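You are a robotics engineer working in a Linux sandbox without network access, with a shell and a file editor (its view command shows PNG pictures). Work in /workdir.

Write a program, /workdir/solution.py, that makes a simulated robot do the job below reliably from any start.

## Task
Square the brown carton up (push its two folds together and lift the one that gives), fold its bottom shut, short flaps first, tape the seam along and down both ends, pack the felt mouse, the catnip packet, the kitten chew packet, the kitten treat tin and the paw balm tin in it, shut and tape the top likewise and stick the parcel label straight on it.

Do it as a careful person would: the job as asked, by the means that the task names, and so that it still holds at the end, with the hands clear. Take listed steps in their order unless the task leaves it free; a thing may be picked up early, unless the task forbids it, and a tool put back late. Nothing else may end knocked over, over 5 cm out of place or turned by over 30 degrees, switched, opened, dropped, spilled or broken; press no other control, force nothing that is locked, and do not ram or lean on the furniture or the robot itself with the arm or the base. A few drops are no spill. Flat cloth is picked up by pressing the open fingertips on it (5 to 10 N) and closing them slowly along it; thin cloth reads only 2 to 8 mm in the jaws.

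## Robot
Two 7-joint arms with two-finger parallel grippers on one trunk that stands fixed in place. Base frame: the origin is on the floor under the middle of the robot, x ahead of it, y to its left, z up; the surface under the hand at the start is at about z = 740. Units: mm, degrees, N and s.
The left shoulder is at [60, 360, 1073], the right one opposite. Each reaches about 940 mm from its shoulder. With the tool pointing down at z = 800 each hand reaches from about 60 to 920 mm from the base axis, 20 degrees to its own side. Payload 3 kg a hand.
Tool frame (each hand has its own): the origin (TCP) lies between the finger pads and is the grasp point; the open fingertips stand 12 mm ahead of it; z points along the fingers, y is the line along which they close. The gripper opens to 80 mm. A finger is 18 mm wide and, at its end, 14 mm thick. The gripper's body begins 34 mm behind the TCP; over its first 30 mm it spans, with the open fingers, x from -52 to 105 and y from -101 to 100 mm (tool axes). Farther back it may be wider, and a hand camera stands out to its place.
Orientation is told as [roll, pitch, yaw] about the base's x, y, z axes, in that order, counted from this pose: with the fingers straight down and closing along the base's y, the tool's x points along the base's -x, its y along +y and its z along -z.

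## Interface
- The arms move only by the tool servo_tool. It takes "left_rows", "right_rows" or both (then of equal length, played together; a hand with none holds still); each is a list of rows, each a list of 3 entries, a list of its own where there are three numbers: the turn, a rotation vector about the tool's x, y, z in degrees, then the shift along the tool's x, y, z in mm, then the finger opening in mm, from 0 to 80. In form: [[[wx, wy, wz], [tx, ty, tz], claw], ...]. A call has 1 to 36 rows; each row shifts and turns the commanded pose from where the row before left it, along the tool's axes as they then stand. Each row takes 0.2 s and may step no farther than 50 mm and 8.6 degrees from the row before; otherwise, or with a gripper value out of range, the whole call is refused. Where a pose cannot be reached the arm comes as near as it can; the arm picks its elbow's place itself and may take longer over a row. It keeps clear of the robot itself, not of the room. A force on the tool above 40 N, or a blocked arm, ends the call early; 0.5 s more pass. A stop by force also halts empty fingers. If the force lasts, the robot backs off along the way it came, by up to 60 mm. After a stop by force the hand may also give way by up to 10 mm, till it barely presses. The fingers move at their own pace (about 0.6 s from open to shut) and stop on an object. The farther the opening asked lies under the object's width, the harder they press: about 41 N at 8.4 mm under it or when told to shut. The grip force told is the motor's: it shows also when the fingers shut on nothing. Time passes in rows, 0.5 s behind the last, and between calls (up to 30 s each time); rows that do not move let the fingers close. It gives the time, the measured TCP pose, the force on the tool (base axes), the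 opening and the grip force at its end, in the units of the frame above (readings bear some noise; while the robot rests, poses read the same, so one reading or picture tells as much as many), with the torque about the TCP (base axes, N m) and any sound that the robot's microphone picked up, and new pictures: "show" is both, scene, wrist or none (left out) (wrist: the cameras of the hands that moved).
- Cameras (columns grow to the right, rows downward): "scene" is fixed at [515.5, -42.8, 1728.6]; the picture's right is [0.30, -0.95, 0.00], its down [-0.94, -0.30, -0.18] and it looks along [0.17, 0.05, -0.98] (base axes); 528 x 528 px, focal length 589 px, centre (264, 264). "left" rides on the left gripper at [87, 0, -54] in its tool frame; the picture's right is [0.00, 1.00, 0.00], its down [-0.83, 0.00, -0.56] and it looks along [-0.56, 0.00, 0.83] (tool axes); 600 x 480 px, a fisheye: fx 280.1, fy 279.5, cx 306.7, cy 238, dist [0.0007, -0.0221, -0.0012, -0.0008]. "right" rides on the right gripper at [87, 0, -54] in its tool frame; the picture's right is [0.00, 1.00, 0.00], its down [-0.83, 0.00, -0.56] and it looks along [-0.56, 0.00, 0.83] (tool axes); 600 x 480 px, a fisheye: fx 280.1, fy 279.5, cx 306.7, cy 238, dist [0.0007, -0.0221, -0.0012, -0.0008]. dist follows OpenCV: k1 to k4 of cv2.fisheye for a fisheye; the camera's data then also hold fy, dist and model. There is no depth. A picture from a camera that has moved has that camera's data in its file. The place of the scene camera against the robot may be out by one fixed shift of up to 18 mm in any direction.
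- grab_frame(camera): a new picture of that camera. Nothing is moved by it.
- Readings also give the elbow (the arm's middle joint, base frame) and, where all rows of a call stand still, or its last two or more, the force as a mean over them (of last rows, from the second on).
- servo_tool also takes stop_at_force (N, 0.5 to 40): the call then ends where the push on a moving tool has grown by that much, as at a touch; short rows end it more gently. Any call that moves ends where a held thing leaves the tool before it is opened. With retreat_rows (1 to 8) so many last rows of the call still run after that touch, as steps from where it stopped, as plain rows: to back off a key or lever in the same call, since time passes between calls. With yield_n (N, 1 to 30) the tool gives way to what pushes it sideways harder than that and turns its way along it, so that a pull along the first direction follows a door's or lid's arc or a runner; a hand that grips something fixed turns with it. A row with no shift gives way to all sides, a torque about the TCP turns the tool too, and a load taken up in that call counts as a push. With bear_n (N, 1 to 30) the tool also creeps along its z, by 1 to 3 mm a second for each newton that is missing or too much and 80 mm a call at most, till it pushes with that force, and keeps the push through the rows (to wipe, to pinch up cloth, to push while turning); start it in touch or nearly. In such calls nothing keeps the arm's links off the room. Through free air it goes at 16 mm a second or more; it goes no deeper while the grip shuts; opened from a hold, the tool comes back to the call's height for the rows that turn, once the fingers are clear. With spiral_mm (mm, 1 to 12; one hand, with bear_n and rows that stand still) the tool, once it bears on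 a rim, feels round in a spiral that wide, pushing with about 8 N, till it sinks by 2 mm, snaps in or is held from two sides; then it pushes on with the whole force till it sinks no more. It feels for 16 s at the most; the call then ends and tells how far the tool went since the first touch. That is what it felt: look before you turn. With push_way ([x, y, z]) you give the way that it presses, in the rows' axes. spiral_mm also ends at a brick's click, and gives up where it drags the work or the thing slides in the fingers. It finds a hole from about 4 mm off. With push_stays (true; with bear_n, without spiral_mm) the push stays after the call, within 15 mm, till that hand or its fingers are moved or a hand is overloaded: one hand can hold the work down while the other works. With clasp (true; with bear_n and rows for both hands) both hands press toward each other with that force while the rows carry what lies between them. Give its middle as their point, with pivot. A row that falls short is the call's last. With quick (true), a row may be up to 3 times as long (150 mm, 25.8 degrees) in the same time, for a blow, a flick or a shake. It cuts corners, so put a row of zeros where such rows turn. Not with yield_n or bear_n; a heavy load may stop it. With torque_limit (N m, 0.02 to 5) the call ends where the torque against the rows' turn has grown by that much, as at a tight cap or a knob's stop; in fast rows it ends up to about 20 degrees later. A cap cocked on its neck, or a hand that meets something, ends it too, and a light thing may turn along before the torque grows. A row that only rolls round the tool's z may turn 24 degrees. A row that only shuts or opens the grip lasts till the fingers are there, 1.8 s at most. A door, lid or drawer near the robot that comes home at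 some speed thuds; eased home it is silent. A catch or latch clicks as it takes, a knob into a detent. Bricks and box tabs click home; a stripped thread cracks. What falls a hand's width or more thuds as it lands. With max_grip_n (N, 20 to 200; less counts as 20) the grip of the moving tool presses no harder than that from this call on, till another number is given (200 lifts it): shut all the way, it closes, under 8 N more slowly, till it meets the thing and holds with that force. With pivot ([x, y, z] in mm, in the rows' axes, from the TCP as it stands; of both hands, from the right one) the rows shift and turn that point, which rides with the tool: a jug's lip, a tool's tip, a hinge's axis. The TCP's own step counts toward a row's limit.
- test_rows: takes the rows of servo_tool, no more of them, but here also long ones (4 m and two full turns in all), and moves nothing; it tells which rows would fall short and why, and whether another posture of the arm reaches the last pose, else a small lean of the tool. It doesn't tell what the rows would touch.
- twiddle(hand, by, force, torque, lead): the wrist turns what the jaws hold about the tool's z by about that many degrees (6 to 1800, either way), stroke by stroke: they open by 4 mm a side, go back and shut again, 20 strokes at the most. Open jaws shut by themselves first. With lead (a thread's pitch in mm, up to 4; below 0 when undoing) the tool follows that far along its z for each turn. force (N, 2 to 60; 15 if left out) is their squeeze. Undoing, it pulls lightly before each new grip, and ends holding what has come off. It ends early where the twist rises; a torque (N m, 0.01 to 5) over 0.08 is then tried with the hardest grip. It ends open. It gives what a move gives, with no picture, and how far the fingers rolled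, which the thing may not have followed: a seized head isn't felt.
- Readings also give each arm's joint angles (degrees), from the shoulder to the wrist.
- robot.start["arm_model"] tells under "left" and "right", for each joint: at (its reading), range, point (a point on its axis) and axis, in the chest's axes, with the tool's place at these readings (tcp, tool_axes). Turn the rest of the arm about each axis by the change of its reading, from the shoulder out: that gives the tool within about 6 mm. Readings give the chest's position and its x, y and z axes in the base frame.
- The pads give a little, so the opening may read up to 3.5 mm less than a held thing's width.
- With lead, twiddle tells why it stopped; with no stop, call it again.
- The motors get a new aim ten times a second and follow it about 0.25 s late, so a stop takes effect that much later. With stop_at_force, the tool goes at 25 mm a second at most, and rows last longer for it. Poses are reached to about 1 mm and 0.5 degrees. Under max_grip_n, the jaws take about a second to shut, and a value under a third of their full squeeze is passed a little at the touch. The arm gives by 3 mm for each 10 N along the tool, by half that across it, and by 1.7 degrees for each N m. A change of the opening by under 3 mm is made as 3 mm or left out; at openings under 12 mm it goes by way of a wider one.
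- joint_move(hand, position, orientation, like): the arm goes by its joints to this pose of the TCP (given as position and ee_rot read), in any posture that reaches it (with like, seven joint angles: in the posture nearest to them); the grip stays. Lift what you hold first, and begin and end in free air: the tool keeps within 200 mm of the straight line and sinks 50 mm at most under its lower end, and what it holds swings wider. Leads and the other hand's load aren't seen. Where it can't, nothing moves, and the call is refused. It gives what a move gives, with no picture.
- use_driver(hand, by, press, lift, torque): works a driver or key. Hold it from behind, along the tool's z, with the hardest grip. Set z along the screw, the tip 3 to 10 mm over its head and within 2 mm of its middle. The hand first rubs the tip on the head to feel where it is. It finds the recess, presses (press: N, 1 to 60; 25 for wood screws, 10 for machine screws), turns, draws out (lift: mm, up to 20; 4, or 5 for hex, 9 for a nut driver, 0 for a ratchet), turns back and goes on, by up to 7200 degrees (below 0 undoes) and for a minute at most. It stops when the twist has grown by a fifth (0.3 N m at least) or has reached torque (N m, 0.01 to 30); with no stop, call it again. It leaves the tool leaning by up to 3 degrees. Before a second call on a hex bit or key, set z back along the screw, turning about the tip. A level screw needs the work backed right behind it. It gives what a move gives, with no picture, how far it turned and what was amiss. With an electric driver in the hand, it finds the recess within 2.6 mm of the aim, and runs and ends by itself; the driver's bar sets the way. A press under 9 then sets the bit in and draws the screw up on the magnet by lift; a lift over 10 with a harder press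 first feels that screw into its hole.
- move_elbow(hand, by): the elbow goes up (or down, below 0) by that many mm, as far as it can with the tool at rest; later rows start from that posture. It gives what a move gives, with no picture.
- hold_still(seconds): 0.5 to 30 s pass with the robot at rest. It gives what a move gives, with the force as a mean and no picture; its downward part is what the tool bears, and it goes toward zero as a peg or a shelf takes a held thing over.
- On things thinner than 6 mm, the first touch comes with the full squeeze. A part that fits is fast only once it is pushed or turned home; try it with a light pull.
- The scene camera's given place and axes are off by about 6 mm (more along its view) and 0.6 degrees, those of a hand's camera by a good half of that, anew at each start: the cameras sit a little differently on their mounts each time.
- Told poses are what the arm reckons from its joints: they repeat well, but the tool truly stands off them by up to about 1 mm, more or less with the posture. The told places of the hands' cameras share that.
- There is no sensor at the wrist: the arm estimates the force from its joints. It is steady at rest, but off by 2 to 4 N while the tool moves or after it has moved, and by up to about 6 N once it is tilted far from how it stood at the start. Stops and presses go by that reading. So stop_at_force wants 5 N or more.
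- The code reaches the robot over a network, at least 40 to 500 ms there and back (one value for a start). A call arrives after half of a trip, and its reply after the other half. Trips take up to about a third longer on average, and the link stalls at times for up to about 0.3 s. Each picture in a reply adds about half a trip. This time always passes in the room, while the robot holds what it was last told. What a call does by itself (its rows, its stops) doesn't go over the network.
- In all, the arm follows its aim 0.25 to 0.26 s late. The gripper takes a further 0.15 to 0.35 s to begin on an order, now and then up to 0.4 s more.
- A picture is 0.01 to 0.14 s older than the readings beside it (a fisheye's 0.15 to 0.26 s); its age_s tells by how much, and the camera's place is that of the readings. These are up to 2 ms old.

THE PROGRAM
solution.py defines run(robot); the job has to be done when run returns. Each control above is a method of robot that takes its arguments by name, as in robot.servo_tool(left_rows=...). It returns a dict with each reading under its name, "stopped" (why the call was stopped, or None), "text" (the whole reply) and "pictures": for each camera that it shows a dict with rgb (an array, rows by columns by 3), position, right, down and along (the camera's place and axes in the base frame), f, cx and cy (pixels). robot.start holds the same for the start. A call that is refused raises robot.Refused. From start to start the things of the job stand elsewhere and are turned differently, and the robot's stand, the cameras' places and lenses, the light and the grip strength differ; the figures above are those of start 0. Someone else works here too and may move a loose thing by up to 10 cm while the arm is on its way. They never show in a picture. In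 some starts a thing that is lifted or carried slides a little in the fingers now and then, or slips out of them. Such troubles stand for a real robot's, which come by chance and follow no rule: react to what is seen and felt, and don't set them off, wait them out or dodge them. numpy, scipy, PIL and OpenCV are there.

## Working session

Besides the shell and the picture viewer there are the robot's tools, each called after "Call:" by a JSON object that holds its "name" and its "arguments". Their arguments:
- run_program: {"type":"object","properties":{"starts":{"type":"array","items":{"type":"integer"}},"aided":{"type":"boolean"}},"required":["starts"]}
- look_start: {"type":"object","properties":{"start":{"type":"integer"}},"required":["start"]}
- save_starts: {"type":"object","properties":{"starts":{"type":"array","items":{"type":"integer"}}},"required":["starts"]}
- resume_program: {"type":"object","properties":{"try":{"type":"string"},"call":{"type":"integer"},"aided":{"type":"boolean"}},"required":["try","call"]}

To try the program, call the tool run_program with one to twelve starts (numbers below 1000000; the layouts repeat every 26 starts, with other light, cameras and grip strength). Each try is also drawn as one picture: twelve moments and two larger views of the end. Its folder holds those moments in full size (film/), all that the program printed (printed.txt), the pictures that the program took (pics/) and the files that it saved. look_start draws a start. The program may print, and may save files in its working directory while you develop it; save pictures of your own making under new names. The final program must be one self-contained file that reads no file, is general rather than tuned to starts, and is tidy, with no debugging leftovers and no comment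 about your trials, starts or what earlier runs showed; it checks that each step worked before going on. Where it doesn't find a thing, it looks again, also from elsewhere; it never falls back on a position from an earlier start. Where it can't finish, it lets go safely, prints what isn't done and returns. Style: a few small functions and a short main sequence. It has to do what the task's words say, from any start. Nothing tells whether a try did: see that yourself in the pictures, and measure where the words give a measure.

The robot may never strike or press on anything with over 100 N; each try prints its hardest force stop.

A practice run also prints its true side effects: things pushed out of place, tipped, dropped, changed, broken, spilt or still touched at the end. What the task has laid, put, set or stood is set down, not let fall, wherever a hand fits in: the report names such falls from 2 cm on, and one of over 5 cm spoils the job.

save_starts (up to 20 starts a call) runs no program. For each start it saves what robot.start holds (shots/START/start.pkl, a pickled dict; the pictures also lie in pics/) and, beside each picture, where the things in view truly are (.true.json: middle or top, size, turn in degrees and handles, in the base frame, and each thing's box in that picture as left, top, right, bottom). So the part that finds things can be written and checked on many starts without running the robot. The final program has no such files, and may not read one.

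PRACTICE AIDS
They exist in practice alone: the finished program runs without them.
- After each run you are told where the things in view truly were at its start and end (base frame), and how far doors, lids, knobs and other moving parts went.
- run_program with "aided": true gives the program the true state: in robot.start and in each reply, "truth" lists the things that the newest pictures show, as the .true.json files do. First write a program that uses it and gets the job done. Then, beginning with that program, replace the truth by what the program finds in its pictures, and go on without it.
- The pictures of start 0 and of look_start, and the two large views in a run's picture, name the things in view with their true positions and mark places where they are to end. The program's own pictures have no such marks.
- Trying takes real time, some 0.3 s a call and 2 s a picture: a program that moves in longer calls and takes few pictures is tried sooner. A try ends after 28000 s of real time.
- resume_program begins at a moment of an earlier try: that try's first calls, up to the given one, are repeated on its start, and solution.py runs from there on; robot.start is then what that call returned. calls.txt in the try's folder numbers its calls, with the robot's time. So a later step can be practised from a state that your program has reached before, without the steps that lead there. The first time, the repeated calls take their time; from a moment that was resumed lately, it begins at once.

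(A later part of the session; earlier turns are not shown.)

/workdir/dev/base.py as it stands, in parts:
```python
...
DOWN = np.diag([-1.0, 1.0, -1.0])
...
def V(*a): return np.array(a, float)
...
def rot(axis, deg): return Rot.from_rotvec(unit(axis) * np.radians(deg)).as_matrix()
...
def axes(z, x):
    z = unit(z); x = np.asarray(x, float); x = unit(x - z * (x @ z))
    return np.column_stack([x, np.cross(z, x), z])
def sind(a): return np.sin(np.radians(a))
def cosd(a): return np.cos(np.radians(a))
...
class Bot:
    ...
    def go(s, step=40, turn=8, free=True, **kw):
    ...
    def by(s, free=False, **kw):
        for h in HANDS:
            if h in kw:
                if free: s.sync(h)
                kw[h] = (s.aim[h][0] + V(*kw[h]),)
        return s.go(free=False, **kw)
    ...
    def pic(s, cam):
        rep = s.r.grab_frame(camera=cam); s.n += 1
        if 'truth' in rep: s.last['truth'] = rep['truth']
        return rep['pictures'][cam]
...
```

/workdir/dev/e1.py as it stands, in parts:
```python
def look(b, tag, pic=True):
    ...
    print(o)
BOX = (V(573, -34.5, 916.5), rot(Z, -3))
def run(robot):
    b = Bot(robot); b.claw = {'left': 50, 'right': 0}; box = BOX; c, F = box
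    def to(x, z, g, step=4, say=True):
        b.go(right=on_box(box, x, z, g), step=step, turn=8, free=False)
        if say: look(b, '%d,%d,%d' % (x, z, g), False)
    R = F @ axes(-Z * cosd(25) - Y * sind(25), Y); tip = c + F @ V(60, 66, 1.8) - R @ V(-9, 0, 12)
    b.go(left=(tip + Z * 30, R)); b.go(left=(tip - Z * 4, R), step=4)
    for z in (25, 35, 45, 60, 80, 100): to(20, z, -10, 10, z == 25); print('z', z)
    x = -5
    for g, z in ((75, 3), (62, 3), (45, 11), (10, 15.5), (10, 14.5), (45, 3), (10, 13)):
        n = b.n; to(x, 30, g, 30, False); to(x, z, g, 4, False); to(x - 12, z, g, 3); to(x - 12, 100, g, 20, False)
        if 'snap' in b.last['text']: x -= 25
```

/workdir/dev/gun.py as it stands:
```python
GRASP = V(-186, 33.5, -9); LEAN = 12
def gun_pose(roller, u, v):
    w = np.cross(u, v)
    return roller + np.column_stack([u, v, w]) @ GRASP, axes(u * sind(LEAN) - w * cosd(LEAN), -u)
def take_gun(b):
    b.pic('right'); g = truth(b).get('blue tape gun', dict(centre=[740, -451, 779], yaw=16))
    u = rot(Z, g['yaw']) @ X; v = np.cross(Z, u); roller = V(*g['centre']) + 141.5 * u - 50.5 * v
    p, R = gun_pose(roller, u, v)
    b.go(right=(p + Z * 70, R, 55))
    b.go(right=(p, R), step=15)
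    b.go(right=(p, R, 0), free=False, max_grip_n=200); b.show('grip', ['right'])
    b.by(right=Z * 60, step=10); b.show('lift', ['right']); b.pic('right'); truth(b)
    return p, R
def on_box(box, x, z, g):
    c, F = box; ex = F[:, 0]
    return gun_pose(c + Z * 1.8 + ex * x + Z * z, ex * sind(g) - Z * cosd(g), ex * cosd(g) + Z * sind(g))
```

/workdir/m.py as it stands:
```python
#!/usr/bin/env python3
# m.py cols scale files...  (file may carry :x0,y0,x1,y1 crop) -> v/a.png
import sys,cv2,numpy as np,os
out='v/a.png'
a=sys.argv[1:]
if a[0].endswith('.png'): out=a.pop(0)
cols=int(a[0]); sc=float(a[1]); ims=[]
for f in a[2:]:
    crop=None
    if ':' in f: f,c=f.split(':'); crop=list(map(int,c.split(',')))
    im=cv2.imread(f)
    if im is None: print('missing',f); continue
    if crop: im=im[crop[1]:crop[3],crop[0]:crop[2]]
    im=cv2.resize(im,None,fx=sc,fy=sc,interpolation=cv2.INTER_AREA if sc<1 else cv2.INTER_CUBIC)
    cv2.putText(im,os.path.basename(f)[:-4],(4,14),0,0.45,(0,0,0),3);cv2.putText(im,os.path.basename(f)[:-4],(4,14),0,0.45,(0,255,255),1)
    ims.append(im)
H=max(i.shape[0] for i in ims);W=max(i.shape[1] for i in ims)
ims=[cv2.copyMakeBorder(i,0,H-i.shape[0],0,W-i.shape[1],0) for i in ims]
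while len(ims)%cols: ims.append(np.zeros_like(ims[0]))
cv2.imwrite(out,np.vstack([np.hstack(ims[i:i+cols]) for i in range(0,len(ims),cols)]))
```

View /workdir/v/a.png

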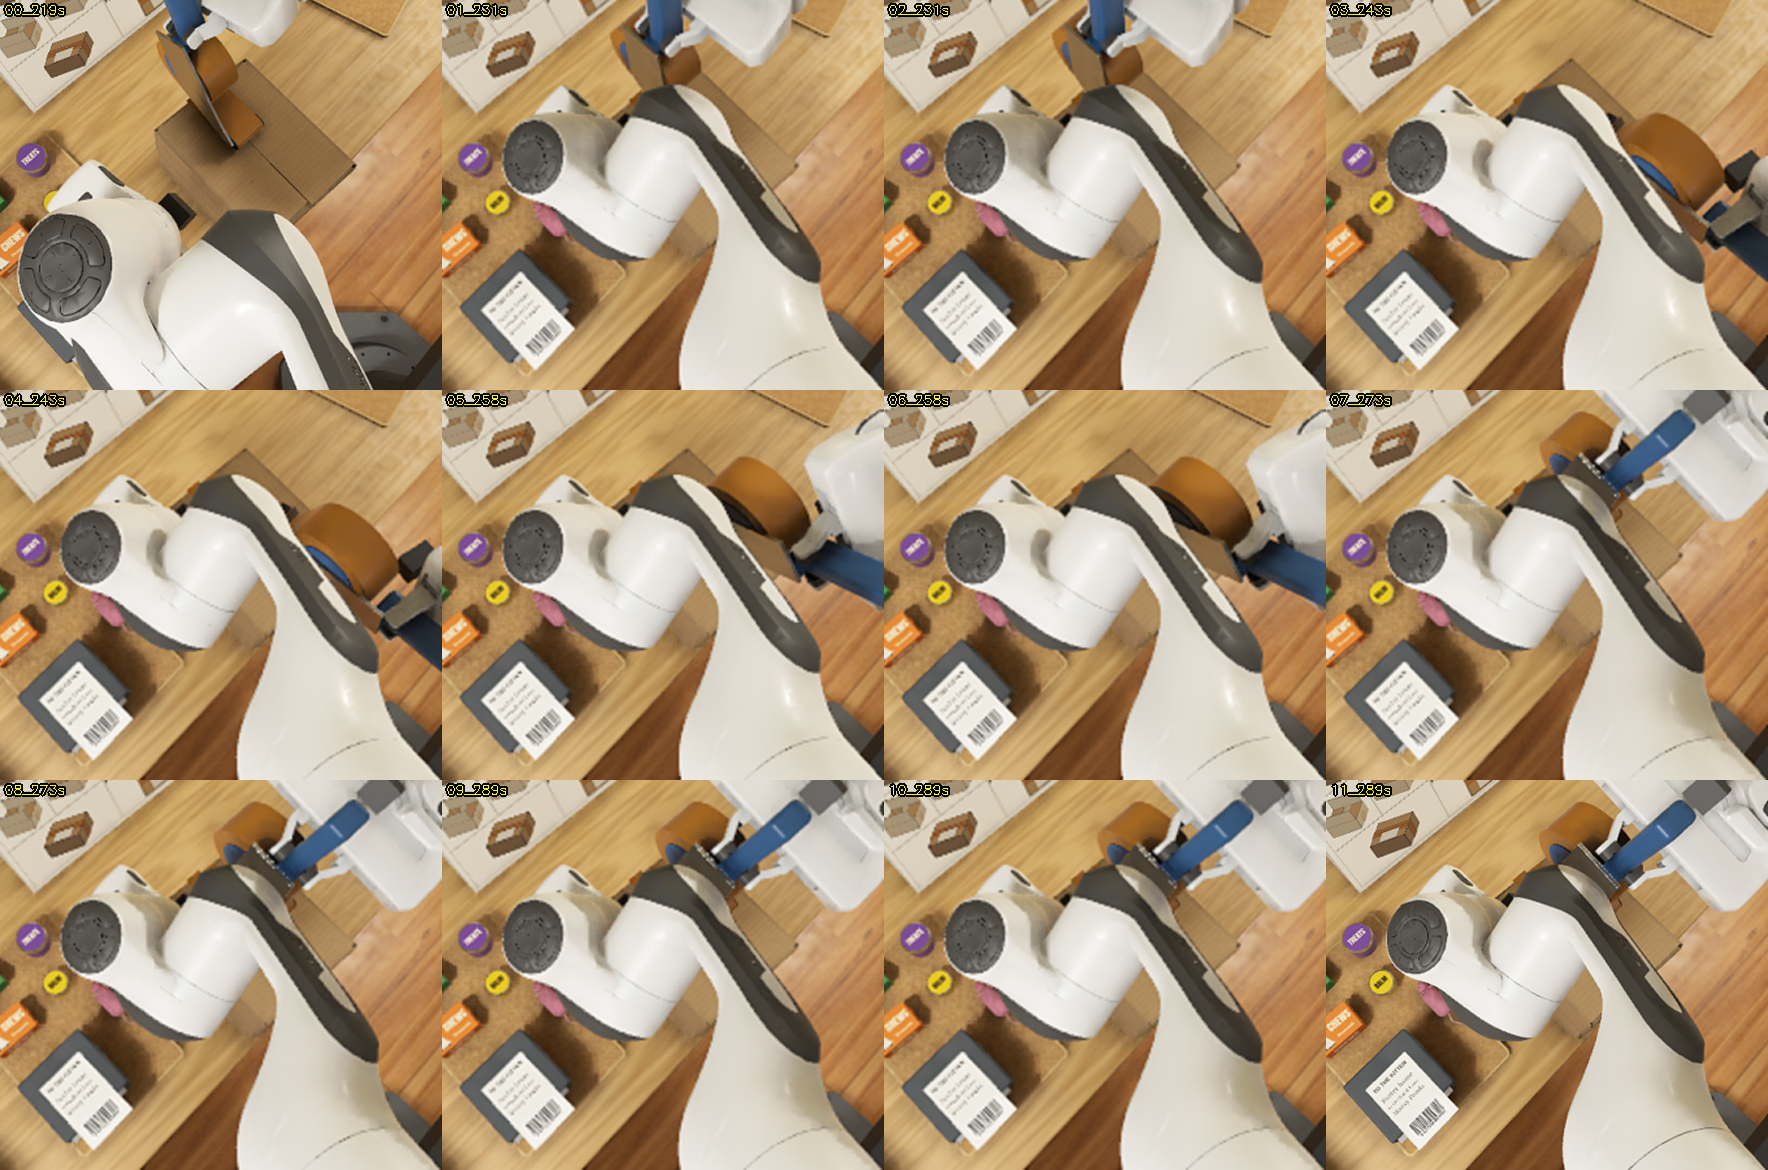

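```bash
cd /workdir && python3 - <<'EOF'
s=open('/workdir/dev/e1.py').read()
s=s[:s.index("BOX = ")]+'''BOX = (V(582, -36.5, 916.5), rot(Z, -3))
def run(robot):
    b = Bot(robot); b.claw = {'left': 50, 'right': 0}; box = BOX; c, F = box
    def to(x, z, g, step=4, say=True):
        b.go(right=on_box(box, x, z, g), step=step, turn=8, free=False)
        if say: look(b, '%d,%d,%d' % (x, z, g), False)
    to(140, 30, 0, 20, False); to(100, 25, 0, 20, False); to(100, 10, 0); to(112, 10, 0); to(126, 4, -5); to(124, -12, -5); to(116, -20, -5); to(116, -35, -5); to(116, -50, -5)
    to(116, -20, -5); to(130, -10, -5, 8, False); to(130, 20, -5, 8, False); to(100, 20, -5, 8, False); to(95, 10, -5); to(40, 10, -10, 6); to(40, 13, -10)
    b.by(left=Z * 40, step=10, free=True)
    R = F @ axes(-Z * cosd(25) - Y * sind(25), Y); tip = c + F @ V(0, 66, 1.8) - R @ V(-9, 0, 12)
    b.go(left=(c + V(-65, 150, 80), DOWN)); b.go(left=(tip + Z * 30 + Y * 30, R)); b.go(left=(tip - Z * 4, R), step=6)
    def cut(x):
        for z in (100, 125, 150, 200): to(x, z, 20, 25, False); print('  z', z, end='')
    cut(40)
    to(0, 30, 75, 40, False); to(0, 3, 75); to(-20, 3, 75); to(-20, 40, 75, 20, False); cut(-20)
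    to(-150, 30, 55, 40, False); to(-140, -20, 55, 20, False); to(-116, -20, 55); to(-116, -45, 55); to(-150, -45, 55, 20, False); to(-170, 40, 20, 20, False); cut(-170)
    b.by(right=-Y * 300 + X * 100); b.by(left=Z * 60, step=20, free=True)
    for p, R in (((-170, 0, 60), rot(Y, -15) @ DOWN), ((0, 20, 130), DOWN), ((60, 60, 100), axes(-Z, Y)), ((150, 30, 70), axes(-Z + 0.2 * X, X + 0.3 * Y))):
        b.go(left=(c + V(*p), R)); b.pic('left')
'''
open('/workdir/dev/e1.py','w').write(s)
EOF
cat dev/base.py dev/sq.py dev/fl.py dev/gun.py dev/e1.py > solution.py
```

```text
(no output)
```

Call:
{"name": "resume_program", "arguments": {"try": "025_start104", "call": 77, "aided": true}}

```text
start 104: the program ran to its end; ended at 275 s after 52 calls; force stops 0; side effects: gift gun is still touched; picture: runs/032_start104/film.png
truly, at the start (base frame, mm): brown carton middle [666.0, -18.0, 742.0], turned -90.0 degrees; felt mouse middle [661.0, 173.0, 762.0], turned 0.0 degrees; brown carton inside top [627.0, -18.0, 828.0], turned -90.0 degrees; catnip packet middle [836.0, 313.0, 766.0], turned -88.0 degrees; kitten chew packet middle [752.0, 315.0, 767.0], turned -93.0 degrees; kitten treat tin middle [836.0, 193.0, 771.0], turned -90.0 degrees; paw balm tin middle [756.0, 215.0, 764.0], turned -90.0 degrees; parcel label middle [583.0, 297.0, 825.0], turned -90.0 degrees; label feeder middle [609.0, 297.0, 787.0], turned -90.0 degrees; goods board middle [700.0, 255.0, 745.0], turned -90.0 degrees; brown carton back bottom flap middle [576.0, -188.0, 752.0], turned to 0.0 degrees (shut 90.0, open 0.0); brown carton front bottom flap middle [577.0, -18.0, 742.0], turned to 0.0 degrees (shut 90.0, open 0.0); brown carton left bottom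 flap middle [581.0, 7.0, 749.0], turned to 0.0 degrees (shut 90.0, open 0.0); brown carton back wall middle [665.0, -188.0, 752.0], turned to 178.0 degrees (shut 90.0, open 0.0); brown carton left wall middle [666.0, 7.0, 749.0], turned to 2.0 degrees (shut 90.0, open 0.0); tea towel middle [450.0, 702.0, 882.0], its own corners [[283.0, 815.0, 880.0], [285.0, 811.0, 882.0], [292.0, 812.0, 883.0], [296.0, 812.0, 886.0]], 27% lying open
truly, at the end (base frame, mm): brown carton middle [574.0, -130.0, 871.0], turned -3.0 degrees; felt mouse middle [661.0, 173.0, 762.0], turned 0.0 degrees; brown carton inside top [579.0, -43.0, 911.0], turned -3.0 degrees; catnip packet middle [836.0, 313.0, 766.0], turned -88.0 degrees; kitten chew packet middle [752.0, 315.0, 767.0], turned -93.0 degrees; kitten treat tin middle [836.0, 193.0, 771.0], turned -90.0 degrees; paw balm tin middle [756.0, 215.0, 764.0], turned -90.0 degrees; parcel label middle [583.0, 297.0, 825.0], turned -90.0 degrees; blue tape gun middle [506.0, -332.0, 1286.0], turned -23.0 degrees; brown carton right bottom flap middle [651.0, -45.0, 913.0], turned to 89.7 degrees (shut 90.0, open 0.0); brown carton right wall middle [694.0, -49.0, 871.0], turned to 87.7 degrees (shut 90.0, open 0.0); brown carton back bottom flap middle [588.0, 0.0, 917.0], turned to 90.0 degrees (shut 90.0, open 0.0); brown carton front bottom flap middle [577.0, -87.0, 917.0], turned to 89.9 degrees (shut 90.0, open 0.0); brown carton back wall middle [590.0, 43.0, 871.0], turned to 92.3 degrees (shut 90.0, open 0.0); brown carton right top flap middle [694.0, -50.0, 787.0], turned to -0.0 degrees (shut 90.0, open 0.0); brown carton back top flap middle [591.0, 44.0, 783.0], turned to -1.0 degrees (shut 90.0, open 0.0)
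truly, parts that move: brown carton back bottom flap turns from 90 (shut) to 0 (open) degrees: 0 at the start, 0 to 90.3 on the way, 90 at the end; brown carton front bottom flap turns from 90 (shut) to 0 (open) degrees: 0 at the start, 0 to 90.3 on the way, 89.9 at the end; brown carton left bottom flap turns from 90 (shut) to 0 (open) degrees: 0 at the start, 0 to 90.1 on the way, 89.7 at the end; brown carton back wall turns from 90 (shut) to 0 (open) degrees: 178 at the start, 92.3 to 178 on the way, 92.3 at the end; brown carton left wall turns from 90 (shut) to 0 (open) degrees: 2 at the start, 2 to 87.7 on the way, 87.7 at the end; brown carton right bottom flap turns from 90 (shut) to 0 (open) degrees: 90 at the start, 89.7 to 90.1 on the way, 89.7 at the end; brown carton left top flap turns from 90 (shut) to 0 (open) degrees: 0 at the start, 0 to 0 on the way, 0 at the end; brown carton back top flap turns from 90 (shut) to 0 (open) degrees: -0.2 at the start, -7 to -0.2 on the way, -1 at the end
   #3 NOTE heard: rip
100,10,0 #3 roller[100.7   0.4  13.7] F[-0.1  1.3  6.5] M[-0.53, 0.21, 0.05] w22.0 L[-7.3  0.7 29.2]
112,10,0 #4 roller[110.2  -0.7  12.8] F[-1.3  0.8  5.9] M[-0.62, 0.46, 0.07] w22.0 L[-7.6  0.7 29.9]
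126,4,-5 #5 roller[123.3   0.3   8.5] F[-0.6  0.  10.1] M[-0.55, 0.63, -0.11] w23.2 L[-7.   0.2 29.1]
   #6 NOTE heard: rip
124,-12,-5 #6 roller[121.2   0.9  -6.6] F[1.7 0.5 9.3] M[-0.2, 0.85, 0.08] w26.7 L[-7.1  0.4 29.1]
116,-20,-5 #7 roller[116.3   0.6  -9.8] F[ 7.1 -0.6 19.8] M[-0.21, 0.62, 0.01] w27.6 L[-6.9  0.6 28.8]
116,-35,-5 #8 roller[121.8  -2.5 -21.1] F[12.8 -3.4 27.1] M[-0.48, 0.49, 0.07] w29.1 L[-7.8  2.5 29.5]
   #9 NOTE heard: rip
116,-50,-5 #9 roller[120.4  -1.2 -43.1] F[ 8.8 -0.8 14.3] M[-0.33, 0.27, -0.01] w25.1 L[-7.7  1.5 28.8]
116,-20,-5 #10 roller[116.5   0.1 -20.9] F[-0.3  0.6 -2.7] M[-0.2, -0.06, -0.01] w25.4 L[-8.   1.7 29.4]
95,10,-5 #14 roller[95.5  0.2  9.1] F[ 0.2 -0.4 -2.2] M[-0.32, -0.14, 0.0] w25.4 L[-8.   1.6 29.6]
40,10,-10 #15 roller[41.8 -0.2  8.3] F[ 1.8 -0.2 -2.5] M[-0.19, -0.26, 0.16] w24.8 L[-8.   1.4 29.4]
40,13,-10 #16 roller[39.8 -0.2 11.9] F[-0.3  1.4 -1.4] M[-0.48, -0.23, -0.15] w24.8 L[-8.1  1.7 29.7]
   #21 NOTE heard: snap
  z 100  z 125  z 150  z 200   #25 NOTE heard: rip
   #26 NOTE heard: rip
0,3,75 #26 roller[ 1.6 -1.   6.8] F[0.  3.1 3.9] M[-0.44, -0.67, 0.17] w22.0 L[-5.1  1.2 21.7]
   #27 NOTE heard: rip
-20,3,75 #27 roller[-18.4  -1.1   6.3] F[1.3 0.4 4.4] M[-0.46, -0.73, 0.27] w22.0 L[-4.6  1.  21.2]
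   #29 NOTE heard: snap
  z 100  z 125  z 150  z 200-116,-20,55 #35 roller[-116.1   -0.9  -20.9] F[ 0.3  0.1 -1.9] M[-0.39, 0.25, 0.0] w22.0 L[-5.4  1.1 21.6]
-116,-45,55 #36 roller[-116.4   -0.5  -45.4] F[-0.4  1.2 -1.8] M[-0.36, 0.12, 0.03] w22.0 L[-6.   1.  21.6]
  z 100  z 125  z 150  z 200
```

```bash
cd /workdir && cut -c1-130 runs/032_start104/printed.txt | head -24; ./m.py 2 1.0 $(ls runs/032_start104/pics/*_left.png | tail -4)
```

```text
   #3 NOTE heard: rip
100,10,0 #3 roller[100.7   0.4  13.7] F[-0.1  1.3  6.5] M[-0.53, 0.21, 0.05] w22.0 L[-7.3  0.7 29.2]
112,10,0 #4 roller[110.2  -0.7  12.8] F[-1.3  0.8  5.9] M[-0.62, 0.46, 0.07] w22.0 L[-7.6  0.7 29.9]
126,4,-5 #5 roller[123.3   0.3   8.5] F[-0.6  0.  10.1] M[-0.55, 0.63, -0.11] w23.2 L[-7.   0.2 29.1]
   #6 NOTE heard: rip
124,-12,-5 #6 roller[121.2   0.9  -6.6] F[1.7 0.5 9.3] M[-0.2, 0.85, 0.08] w26.7 L[-7.1  0.4 29.1]
116,-20,-5 #7 roller[116.3   0.6  -9.8] F[ 7.1 -0.6 19.8] M[-0.21, 0.62, 0.01] w27.6 L[-6.9  0.6 28.8]
116,-35,-5 #8 roller[121.8  -2.5 -21.1] F[12.8 -3.4 27.1] M[-0.48, 0.49, 0.07] w29.1 L[-7.8  2.5 29.5]
   #9 NOTE heard: rip
116,-50,-5 #9 roller[120.4  -1.2 -43.1] F[ 8.8 -0.8 14.3] M[-0.33, 0.27, -0.01] w25.1 L[-7.7  1.5 28.8]
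116,-20,-5 #10 roller[116.5   0.1 -20.9] F[-0.3  0.6 -2.7] M[-0.2, -0.06, -0.01] w25.4 L[-8.   1.7 29.4]
95,10,-5 #14 roller[95.5  0.2  9.1] F[ 0.2 -0.4 -2.2] M[-0.32, -0.14, 0.0] w25.4 L[-8.   1.6 29.6]
40,10,-10 #15 roller[41.8 -0.2  8.3] F[ 1.8 -0.2 -2.5] M[-0.19, -0.26, 0.16] w24.8 L[-8.   1.4 29.4]
40,13,-10 #16 roller[39.8 -0.2 11.9] F[-0.3  1.4 -1.4] M[-0.48, -0.23, -0.15] w24.8 L[-8.1  1.7 29.7]
   #21 NOTE heard: snap
  z 100  z 125  z 150  z 200   #25 NOTE heard: rip
   #26 NOTE heard: rip
0,3,75 #26 roller[ 1.6 -1.   6.8] F[0.  3.1 3.9] M[-0.44, -0.67, 0.17] w22.0 L[-5.1  1.2 21.7]
   #27 NOTE heard: rip
-20,3,75 #27 roller[-18.4  -1.1   6.3] F[1.3 0.4 4.4] M[-0.46, -0.73, 0.27] w22.0 L[-4.6  1.  21.2]
   #29 NOTE heard: snap
  z 100  z 125  z 150  z 200-116,-20,55 #35 roller[-116.1   -0.9  -20.9] F[ 0.3  0.1 -1.9] M[-0.39, 0.25, 0.0] w22.0 L[-5.4  1.1 2
-116,-45,55 #36 roller[-116.4   -0.5  -45.4] F[-0.4  1.2 -1.8] M[-0.36, 0.12, 0.03] w22.0 L[-6.   1.  21.6]
  z 100  z 125  z 150  z 200
```

View /workdir/v/a.png

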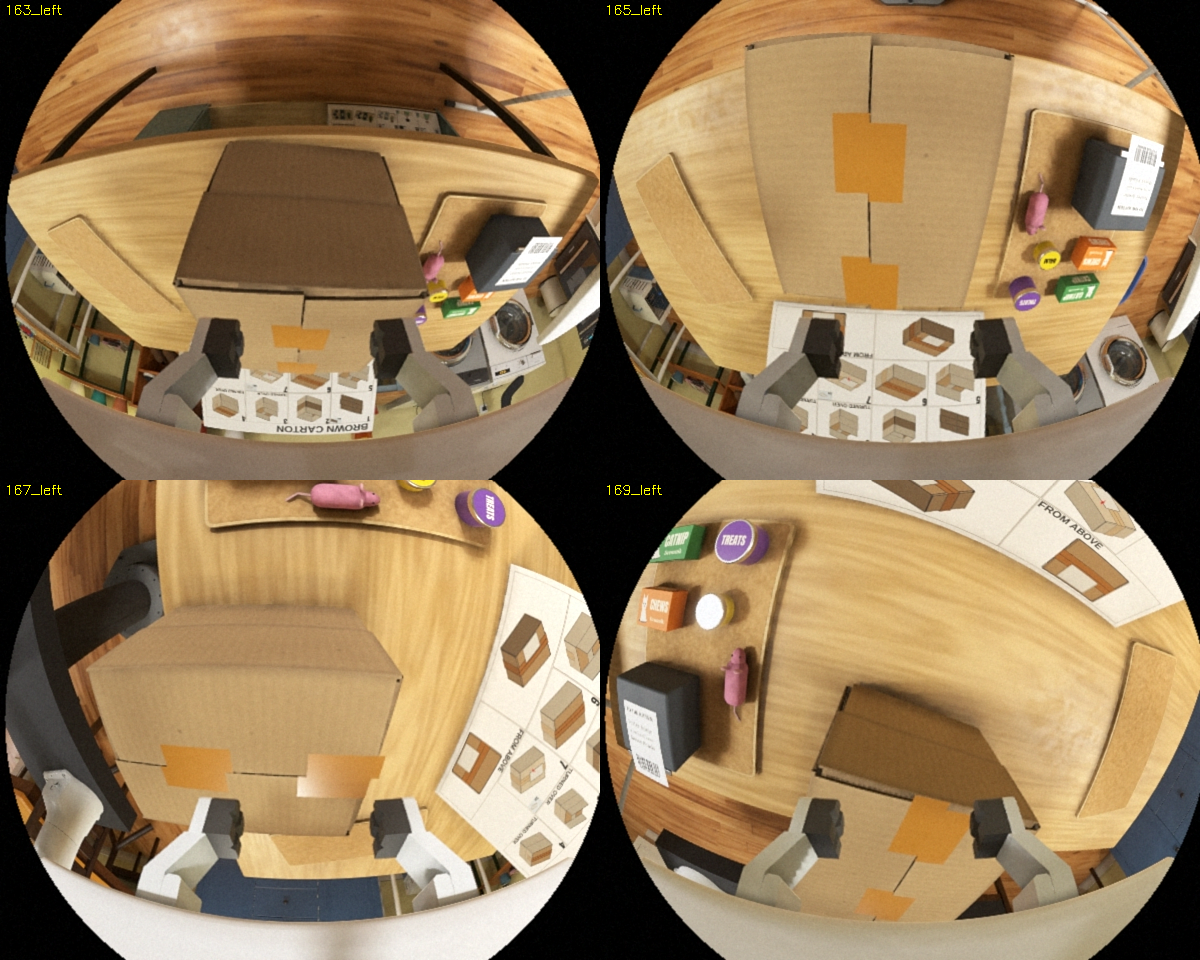

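```bash
cd /workdir
tail -1 runs/029_start104/calls.txt; python3 - <<'EOF'
s=open('/workdir/dev/e1.py').read()
s=s[:s.index("    def to(x")]+'''    for p, R in (((170, 30, 60), axes(-Z + 0.2 * X, X + 0.3 * Y)),):
        b.go(left=(c + V(*p), R)); b.pic('left')
'''
open('/workdir/dev/e1.py','w').write(s)
EOF
cat dev/base.py dev/sq.py dev/fl.py dev/gun.py dev/e1.py > solution.py
```

```text
158 309.0 s grab_frame
```

Call:
{"name": "resume_program", "arguments": {"try": "029_start104", "call": 158, "aided": true}}

```text
start 104: the program ran to its end; ended at 313 s after 2 calls; force stops 0; side effects: gift gun is still touched; picture: runs/033_start104/film.png
truly, at the start (base frame, mm): brown carton middle [666.0, -18.0, 742.0], turned -90.0 degrees; felt mouse middle [661.0, 173.0, 762.0], turned 0.0 degrees; brown carton inside top [627.0, -18.0, 828.0], turned -90.0 degrees; catnip packet middle [836.0, 313.0, 766.0], turned -88.0 degrees; kitten chew packet middle [752.0, 315.0, 767.0], turned -93.0 degrees; kitten treat tin middle [836.0, 193.0, 771.0], turned -90.0 degrees; paw balm tin middle [756.0, 215.0, 764.0], turned -90.0 degrees; parcel label middle [583.0, 297.0, 825.0], turned -90.0 degrees; label feeder middle [609.0, 297.0, 787.0], turned -90.0 degrees; goods board middle [700.0, 255.0, 745.0], turned -90.0 degrees; brown carton back bottom flap middle [576.0, -188.0, 752.0], turned to 0.0 degrees (shut 90.0, open 0.0); brown carton front bottom flap middle [577.0, -18.0, 742.0], turned to 0.0 degrees (shut 90.0, open 0.0); brown carton left bottom flap middle [581.0, 7.0, 749.0], turned to 0.0 degrees (shut 90.0, open 0.0); brown carton back wall middle [665.0, -188.0, 752.0], turned to 178.0 degrees (shut 90.0, open 0.0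); brown carton left wall middle [666.0, 7.0, 749.0], turned to 2.0 degrees (shut 90.0, open 0.0); tea towel middle [450.0, 702.0, 882.0], its own corners [[283.0, 815.0, 880.0], [285.0, 811.0, 882.0], [292.0, 812.0, 883.0], [296.0, 812.0, 886.0]], 27% lying open
truly, at the end (base frame, mm): felt mouse middle [661.0, 173.0, 762.0], turned 0.0 degrees; brown carton inside top [571.0, -34.0, 911.0], turned -3.0 degrees; catnip packet middle [836.0, 313.0, 766.0], turned -88.0 degrees; kitten chew packet middle [752.0, 315.0, 767.0], turned -93.0 degrees; kitten treat tin middle [836.0, 193.0, 771.0], turned -90.0 degrees; paw balm tin middle [756.0, 215.0, 764.0], turned -90.0 degrees; parcel label middle [583.0, 297.0, 825.0], turned -90.0 degrees; blue tape gun middle [564.0, -235.0, 1198.0], turned -106.0 degrees; brown carton right wall middle [685.0, -40.0, 871.0], turned to 87.8 degrees (shut 90.0, open 0.0); brown carton right bottom flap middle [642.0, -37.0, 913.0], turned to 89.9 degrees (shut 90.0, open 0.0); brown carton back bottom flap middle [579.0, 9.0, 917.0], turned to 90.2 degrees (shut 90.0, open 0.0); brown carton right top flap middle [685.0, -41.0, 787.0], turned to -0.0 degrees (shut 90.0, open 0.0); brown carton front bottom flap middle [568.0, -78.0, 917.0], turned to 90.2 degrees (shut 90.0, open 0.0); brown carton back wall middle [581.0, 52.0, 871.0], turned to 92.2 degrees (shut 90.0, open 0.0); brown carton back top flap middle [581.0, 52.0, 783.0], turned to -0.0 degrees (shut 90.0, open 0.0); carton leaflet middle [997.0, -78.0, 873.0], turned -93.0 degrees
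truly, parts that move: brown carton back bottom flap turns from 90 (shut) to 0 (open) degrees: 0 at the start, 0 to 90.2 on the way, 90.2 at the end; brown carton front bottom flap turns from 90 (shut) to 0 (open) degrees: 0 at the start, 0 to 90.3 on the way, 90.2 at the end; brown carton left bottom flap turns from 90 (shut) to 0 (open) degrees: 0 at the start, 0 to 90 on the way, 89.9 at the end; brown carton back wall turns from 90 (shut) to 0 (open) degrees: 178 at the start, 92.2 to 178 on the way, 92.2 at the end; brown carton left wall turns from 90 (shut) to 0 (open) degrees: 2 at the start, 2 to 87.8 on the way, 87.8 at the end; brown carton right bottom flap turns from 90 (shut) to 0 (open) degrees: 90 at the start, 89.9 to 90 on the way, 89.9 at the end; brown carton back top flap turns from 90 (shut) to 0 (open) degrees: -0.8 at the start, -0.9 to -0 on the way, -0 at the end; brown carton left top flap turns from 90 (shut) to 0 (open) degrees: 0 at the start, 0 to 0 on the way, 0 at the end
```

```bash
cd /workdir && ./m.py 1 1.6 $(ls runs/033_start104/pics/*_left.png | tail -1)
```

```text
(no output)
```

View /workdir/v/a.png

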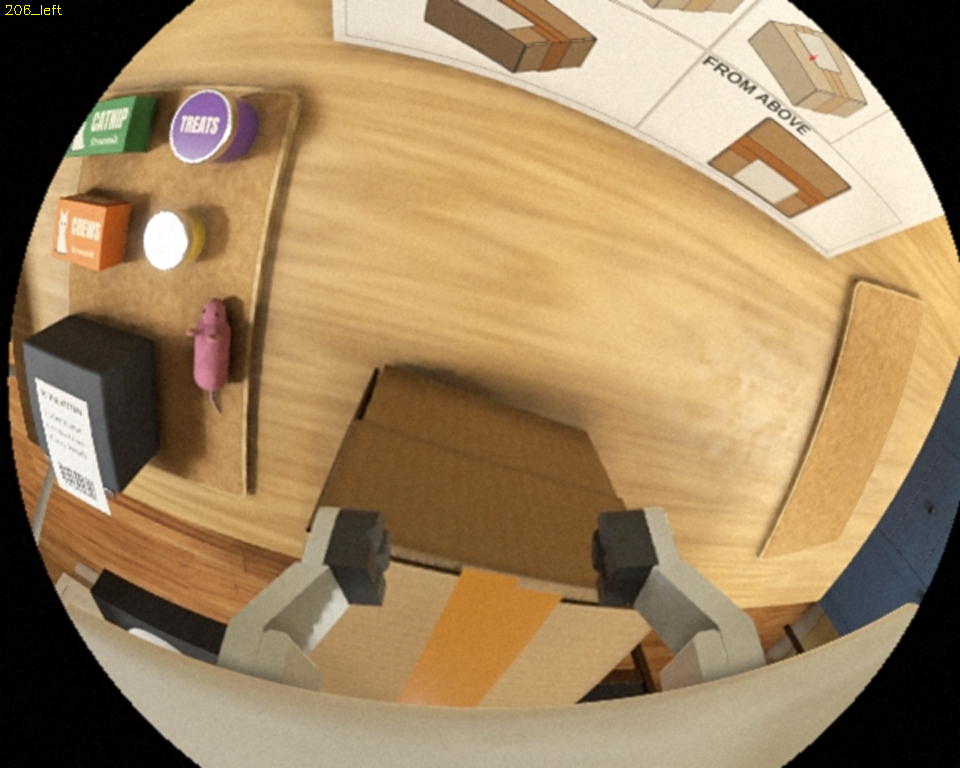

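```bash
cd /workdir && python3 - <<'EOF'
s=open('/workdir/dev/e1.py').read()
s=s[:s.index("BOX = ")]+'''BOX = (V(573, -34.5, 916.5), rot(Z, -3))
def run(robot):
    b = Bot(robot); b.claw = {'left': 50, 'right': 0}; box = BOX; c, F = box
    def to(x, z, g, step=4, say=True):
        b.go(right=on_box(box, x, z, g), step=step, turn=8, free=False)
        if say: look(b, '%d,%d,%d' % (x, z, g), False)
    R = F @ axes(-Z * cosd(25) - Y * sind(25), Y); tip = c + F @ V(0, 66, 1.8) - R @ V(-9, 0, 12)
    b.go(left=(tip + Z * 30 + Y * 30, R)); b.go(left=(tip - Z * 4, R), step=6)
    to(150, 60, -5, 40, False); to(140, -50, -5, 20, False); to(114, -50, -5); to(114, -35, -5); to(114, -20, -5); to(150, -20, -5, 20, False); to(150, 150, 0, 40)
    to(0, 40, 60, 40, False)
    for z in (16, 13, 12, 11, 10, 9, 8): to(0, z, 60); to(-8, z, 60); to(0, 20, 60, 20, False)
    to(0, 150, 10, 40); b.by(right=-Y * 300); b.by(left=Z * 60, step=20, free=True)
    b.go(left=(c + V(170, 30, 60), axes(-Z + 0.2 * X, X + 0.3 * Y))); b.pic('left')
'''
open('/workdir/dev/e1.py','w').write(s)
EOF
cat dev/base.py dev/sq.py dev/fl.py dev/gun.py dev/e1.py > solution.py
```

```text
(no output)
```

Call:
{"name": "resume_program", "arguments": {"try": "029_start104", "call": 158, "aided": true}}

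```text
start 104: the program ran to its end; ended at 375 s after 36 calls; force stops 0; side effects: gift gun is still touched; picture: runs/034_start104/film.png
truly, at the start (base frame, mm): brown carton middle [666.0, -18.0, 742.0], turned -90.0 degrees; felt mouse middle [661.0, 173.0, 762.0], turned 0.0 degrees; brown carton inside top [627.0, -18.0, 828.0], turned -90.0 degrees; catnip packet middle [836.0, 313.0, 766.0], turned -88.0 degrees; kitten chew packet middle [752.0, 315.0, 767.0], turned -93.0 degrees; kitten treat tin middle [836.0, 193.0, 771.0], turned -90.0 degrees; paw balm tin middle [756.0, 215.0, 764.0], turned -90.0 degrees; parcel label middle [583.0, 297.0, 825.0], turned -90.0 degrees; label feeder middle [609.0, 297.0, 787.0], turned -90.0 degrees; goods board middle [700.0, 255.0, 745.0], turned -90.0 degrees; brown carton back bottom flap middle [576.0, -188.0, 752.0], turned to 0.0 degrees (shut 90.0, open 0.0); brown carton front bottom flap middle [577.0, -18.0, 742.0], turned to 0.0 degrees (shut 90.0, open 0.0); brown carton left bottom flap middle [581.0, 7.0, 749.0], turned to 0.0 degrees (shut 90.0, open 0.0); brown carton back wall middle [665.0, -188.0, 752.0], turned to 178.0 degrees (shut 90.0, open 0.0); brown carton left wall middle [666.0, 7.0, 749.0], turned to 2.0 degrees (shut 90.0, open 0.0); tea towel middle [450.0, 702.0, 882.0], its own corners [[283.0, 815.0, 880.0], [285.0, 811.0, 882.0], [292.0, 812.0, 883.0], [296.0, 812.0, 886.0]], 27% lying open
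truly, at the end (base frame, mm): felt mouse middle [661.0, 173.0, 762.0], turned 0.0 degrees; brown carton inside top [571.0, -42.0, 911.0], turned -3.0 degrees; catnip packet middle [836.0, 313.0, 766.0], turned -88.0 degrees; kitten chew packet middle [752.0, 315.0, 767.0], turned -93.0 degrees; kitten treat tin middle [836.0, 193.0, 771.0], turned -90.0 degrees; paw balm tin middle [756.0, 215.0, 764.0], turned -90.0 degrees; parcel label middle [583.0, 297.0, 825.0], turned -90.0 degrees; blue tape gun middle [520.0, -332.0, 1104.0], turned -3.0 degrees; brown carton right bottom flap middle [643.0, -44.0, 913.0], turned to 89.8 degrees (shut 90.0, open 0.0); brown carton right wall middle [686.0, -48.0, 871.0], turned to 87.7 degrees (shut 90.0, open 0.0); brown carton back bottom flap middle [580.0, 1.0, 917.0], turned to 90.1 degrees (shut 90.0, open 0.0); brown carton back wall middle [582.0, 44.0, 871.0], turned to 92.3 degrees (shut 90.0, open 0.0); brown carton front bottom flap middle [569.0, -86.0, 917.0], turned to 90.1 degrees (shut 90.0, open 0.0); brown carton right top flap middle [686.0, -48.0, 787.0], turned to -0.0 degrees (shut 90.0, open 0.0); brown carton left bottom flap middle [506.0, -40.0, 913.0], turned to 89.8 degrees (shut 90.0, open 0.0); brown carton back top flap middle [582.0, 45.0, 783.0], turned to -1.2 degrees (shut 90.0, open 0.0)
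truly, parts that move: brown carton back bottom flap turns from 90 (shut) to 0 (open) degrees: 0 at the start, 0 to 90.2 on the way, 90.1 at the end; brown carton front bottom flap turns from 90 (shut) to 0 (open) degrees: 0 at the start, 0 to 90.2 on the way, 90.1 at the end; brown carton left bottom flap turns from 90 (shut) to 0 (open) degrees: 0 at the start, 0 to 89.9 on the way, 89.8 at the end; brown carton back wall turns from 90 (shut) to 0 (open) degrees: 178 at the start, 92.2 to 178 on the way, 92.3 at the end; brown carton left wall turns from 90 (shut) to 0 (open) degrees: 2 at the start, 2 to 87.8 on the way, 87.7 at the end; brown carton right bottom flap turns from 90 (shut) to 0 (open) degrees: 89.9 at the start, 89.8 to 89.9 on the way, 89.8 at the end; brown carton right wall turns from 90 (shut) to 0 (open) degrees: 87.8 at the start, 87.7 to 87.8 on the way, 87.7 at the end; brown carton back top flap turns from 90 (shut) to 0 (open) degrees: -0 at the start, -6.1 to -0 on the way, -1.2 at the end
114,-50,-5 #5 roller[118.2  -0.4 -49. ] F[ 3.9  0.  -2.4] M[-0.4, -0.57, 0.02] w22.9 L[-7.5  2.1 19.5]
114,-35,-5 #6 roller[117.5  -0.1 -34.1] F[ 3.9  0.4 -3.2] M[-0.3, -0.59, 0.1] w22.9 L[-7.3  2.3 19. ]
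114,-20,-5 #7 roller[117.1  -0.9 -18.9] F[ 1.5  0.9 -1.5] M[-0.46, -0.55, -0.3] w22.9 L[-7.4  2.  19.4]
150,150,0 #9 roller[149.6   1.3 151.5] F[-0.1  1.7 -2.2] M[-0.37, -0.06, 0.13] w22.0 L[-7.   1.9 18.8]
   #10 NOTE right hand out of reach, approached as far as the arm can: row 8 (row 8: the arm would meet the other arm; short by 25.0 mm and 4.0 degrees)
0,16,60 #11 roller[ 0.6  2.3 15.9] F[-0.3  1.3 -2. ] M[-0.54, 0.23, 0.07] w22.0 L[-6.8  2.1 20.1]
-8,16,60 #12 roller[-7.4  1.7 16.2] F[ 1.   1.3 -4.7] M[-0.07, 0.34, 0.05] w22.0 L[-5.8  1.  18.9]
0,13,60 #14 roller[ 0.7  0.6 13.2] F[-0.4  1.3 -2.6] M[-0.34, 0.26, -0.03] w22.0 L[-5.6  1.6 19.1]
-8,13,60 #15 roller[-7.4  0.9 13.7] F[ 1.4  1.6 -2.9] M[-0.19, 0.21, 0.27] w22.0 L[-5.5  1.5 19.1]
0,12,60 #17 roller[ 0.7  0.4 13. ] F[ 0.4  1.1 -2. ] M[-0.41, 0.18, 0.06] w22.0 L[-5.6  1.3 19.1]
-8,12,60 #18 roller[-7.5  0.7 12.9] F[ 0.3  2.6 -0.8] M[-0.44, 0.35, -0.03] w22.0 L[-5.5  0.9 18.9]
0,11,60 #20 roller[ 1.4  0.8 13. ] F[-0.7  0.6  0.3] M[-0.41, -0.03, -0.01] w22.0 L[-5.2  1.2 19. ]
-8,11,60 #21 roller[-6.3  1.2 12.5] F[1.  1.3 2.2] M[-0.43, -0.27, 0.11] w22.0 L[-4.8  1.2 18.6]
   #22 NOTE heard: rip
0,10,60 #23 roller[ 1.8  0.7 12.7] F[0.9 1.6 0.2] M[-0.49, -0.08, 0.13] w22.0 L[-5.1  1.2 19. ]
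-8,10,60 #24 roller[-6.3  0.8 12.7] F[-0.9 -0.2  1.9] M[-0.3, -0.46, -0.18] w22.0 L[-4.7  1.4 18.7]
   #26 NOTE heard: rip
0,9,60 #26 roller[ 2.6  0.4 12.8] F[0.9 1.4 0.3] M[-0.34, -0.26, 0.13] w22.0 L[-5.1  1.7 19. ]
   #27 NOTE heard: rip
-8,9,60 #27 roller[-5.2  0.5 12.6] F[1.4 0.3 2.3] M[-0.44, -0.27, 0.07] w22.0 L[-4.7  1.1 18.7]
   #29 NOTE heard: rip
0,8,60 #29 roller[ 3.1  0.7 12.9] F[-0.9  2.1  2.1] M[-0.33, -0.39, 0.05] w22.0 L[-4.9  1.2 19.1]
   #30 NOTE heard: rip
-8,8,60 #30 roller[-4.2 -0.2 12.6] F[1.4 0.  3.6] M[-0.55, -0.39, 0.13] w22.0 L[-4.5  1.2 18.6]
   #32 NOTE right hand out of reach, approached as far as the arm can: row 3 (row 3: the arm would meet the other arm; short by 25.0 mm and 5.0 degrees)
0,150,10 #32 roller[ 8.9  1.7 49.7] F[ 0.4 -0.5 -2.2] M[-0.49, 0.34, 0.1] w22.0 L[-5.1  1.7 18.9]
   #33 NOTE heard: snap
```

```bash
cd /workdir && cut -c1-130 runs/034_start104/printed.txt | head -8; ./m.py 1 1.2 $(ls runs/034_start104/pics/*_left.png | tail -1)
```

```text
114,-50,-5 #5 roller[118.2  -0.4 -49. ] F[ 3.9  0.  -2.4] M[-0.4, -0.57, 0.02] w22.9 L[-7.5  2.1 19.5]
114,-35,-5 #6 roller[117.5  -0.1 -34.1] F[ 3.9  0.4 -3.2] M[-0.3, -0.59, 0.1] w22.9 L[-7.3  2.3 19. ]
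114,-20,-5 #7 roller[117.1  -0.9 -18.9] F[ 1.5  0.9 -1.5] M[-0.46, -0.55, -0.3] w22.9 L[-7.4  2.  19.4]
150,150,0 #9 roller[149.6   1.3 151.5] F[-0.1  1.7 -2.2] M[-0.37, -0.06, 0.13] w22.0 L[-7.   1.9 18.8]
   #10 NOTE right hand out of reach, approached as far as the arm can: row 8 (row 8: the arm would meet the other arm; short by 25
0,16,60 #11 roller[ 0.6  2.3 15.9] F[-0.3  1.3 -2. ] M[-0.54, 0.23, 0.07] w22.0 L[-6.8  2.1 20.1]
-8,16,60 #12 roller[-7.4  1.7 16.2] F[ 1.   1.3 -4.7] M[-0.07, 0.34, 0.05] w22.0 L[-5.8  1.  18.9]
0,13,60 #14 roller[ 0.7  0.6 13.2] F[-0.4  1.3 -2.6] M[-0.34, 0.26, -0.03] w22.0 L[-5.6  1.6 19.1]
```

View /workdir/v/a.png

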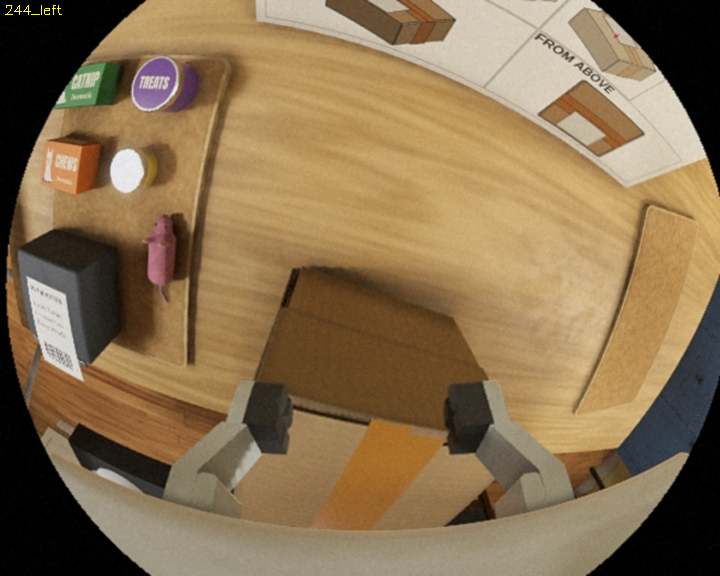

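```bash
cd /workdir
python3 - <<'EOF'
s=open('/workdir/dev/e1.py').read()
s=s[:s.index("BOX = ")]+'''BOX = (V(582, -36.5, 916.5), rot(Z, -3))
def run(robot):
    b = Bot(robot); b.claw = {'left': 50, 'right': 0}; box = BOX; c, F = box
    def to(x, z, g, step=4, say=True):
        b.go(right=on_box(box, x, z, g), step=step, turn=8, free=False)
        if say: look(b, '%d,%d,%d' % (x, z, g), False)
    to(140, 30, 0, 20, False); to(104, 22, 0, 20, False); to(104, 10, 0); to(104, 22, 0, 6); to(135, 22, -5, 15, False); to(135, -50, -5, 15)
    to(110, -50, -5); to(110, -35, -5); to(110, -20, -5); to(110, -35, -5); to(110, -50, -5); to(140, -50, -5, 15); to(140, 22, -5, 15, False); to(100, 22, -5, 15, False); to(100, 10, -5); to(50, 10, -10, 6)
    to(50, 30, -10); b.by(right=-Y * 300 + Z * 50); b.by(left=Z * 60, step=20, free=True)
    b.go(left=(c + V(-20, 60, 100), axes(-Z, Y))); b.go(left=(c + V(170, 30, 60), axes(-Z + 0.2 * X, X + 0.3 * Y))); b.pic('left')
'''
open('/workdir/dev/e1.py','w').write(s)
EOF
cat dev/base.py dev/sq.py dev/fl.py dev/gun.py dev/e1.py > solution.py
```

```text
(no output)
```

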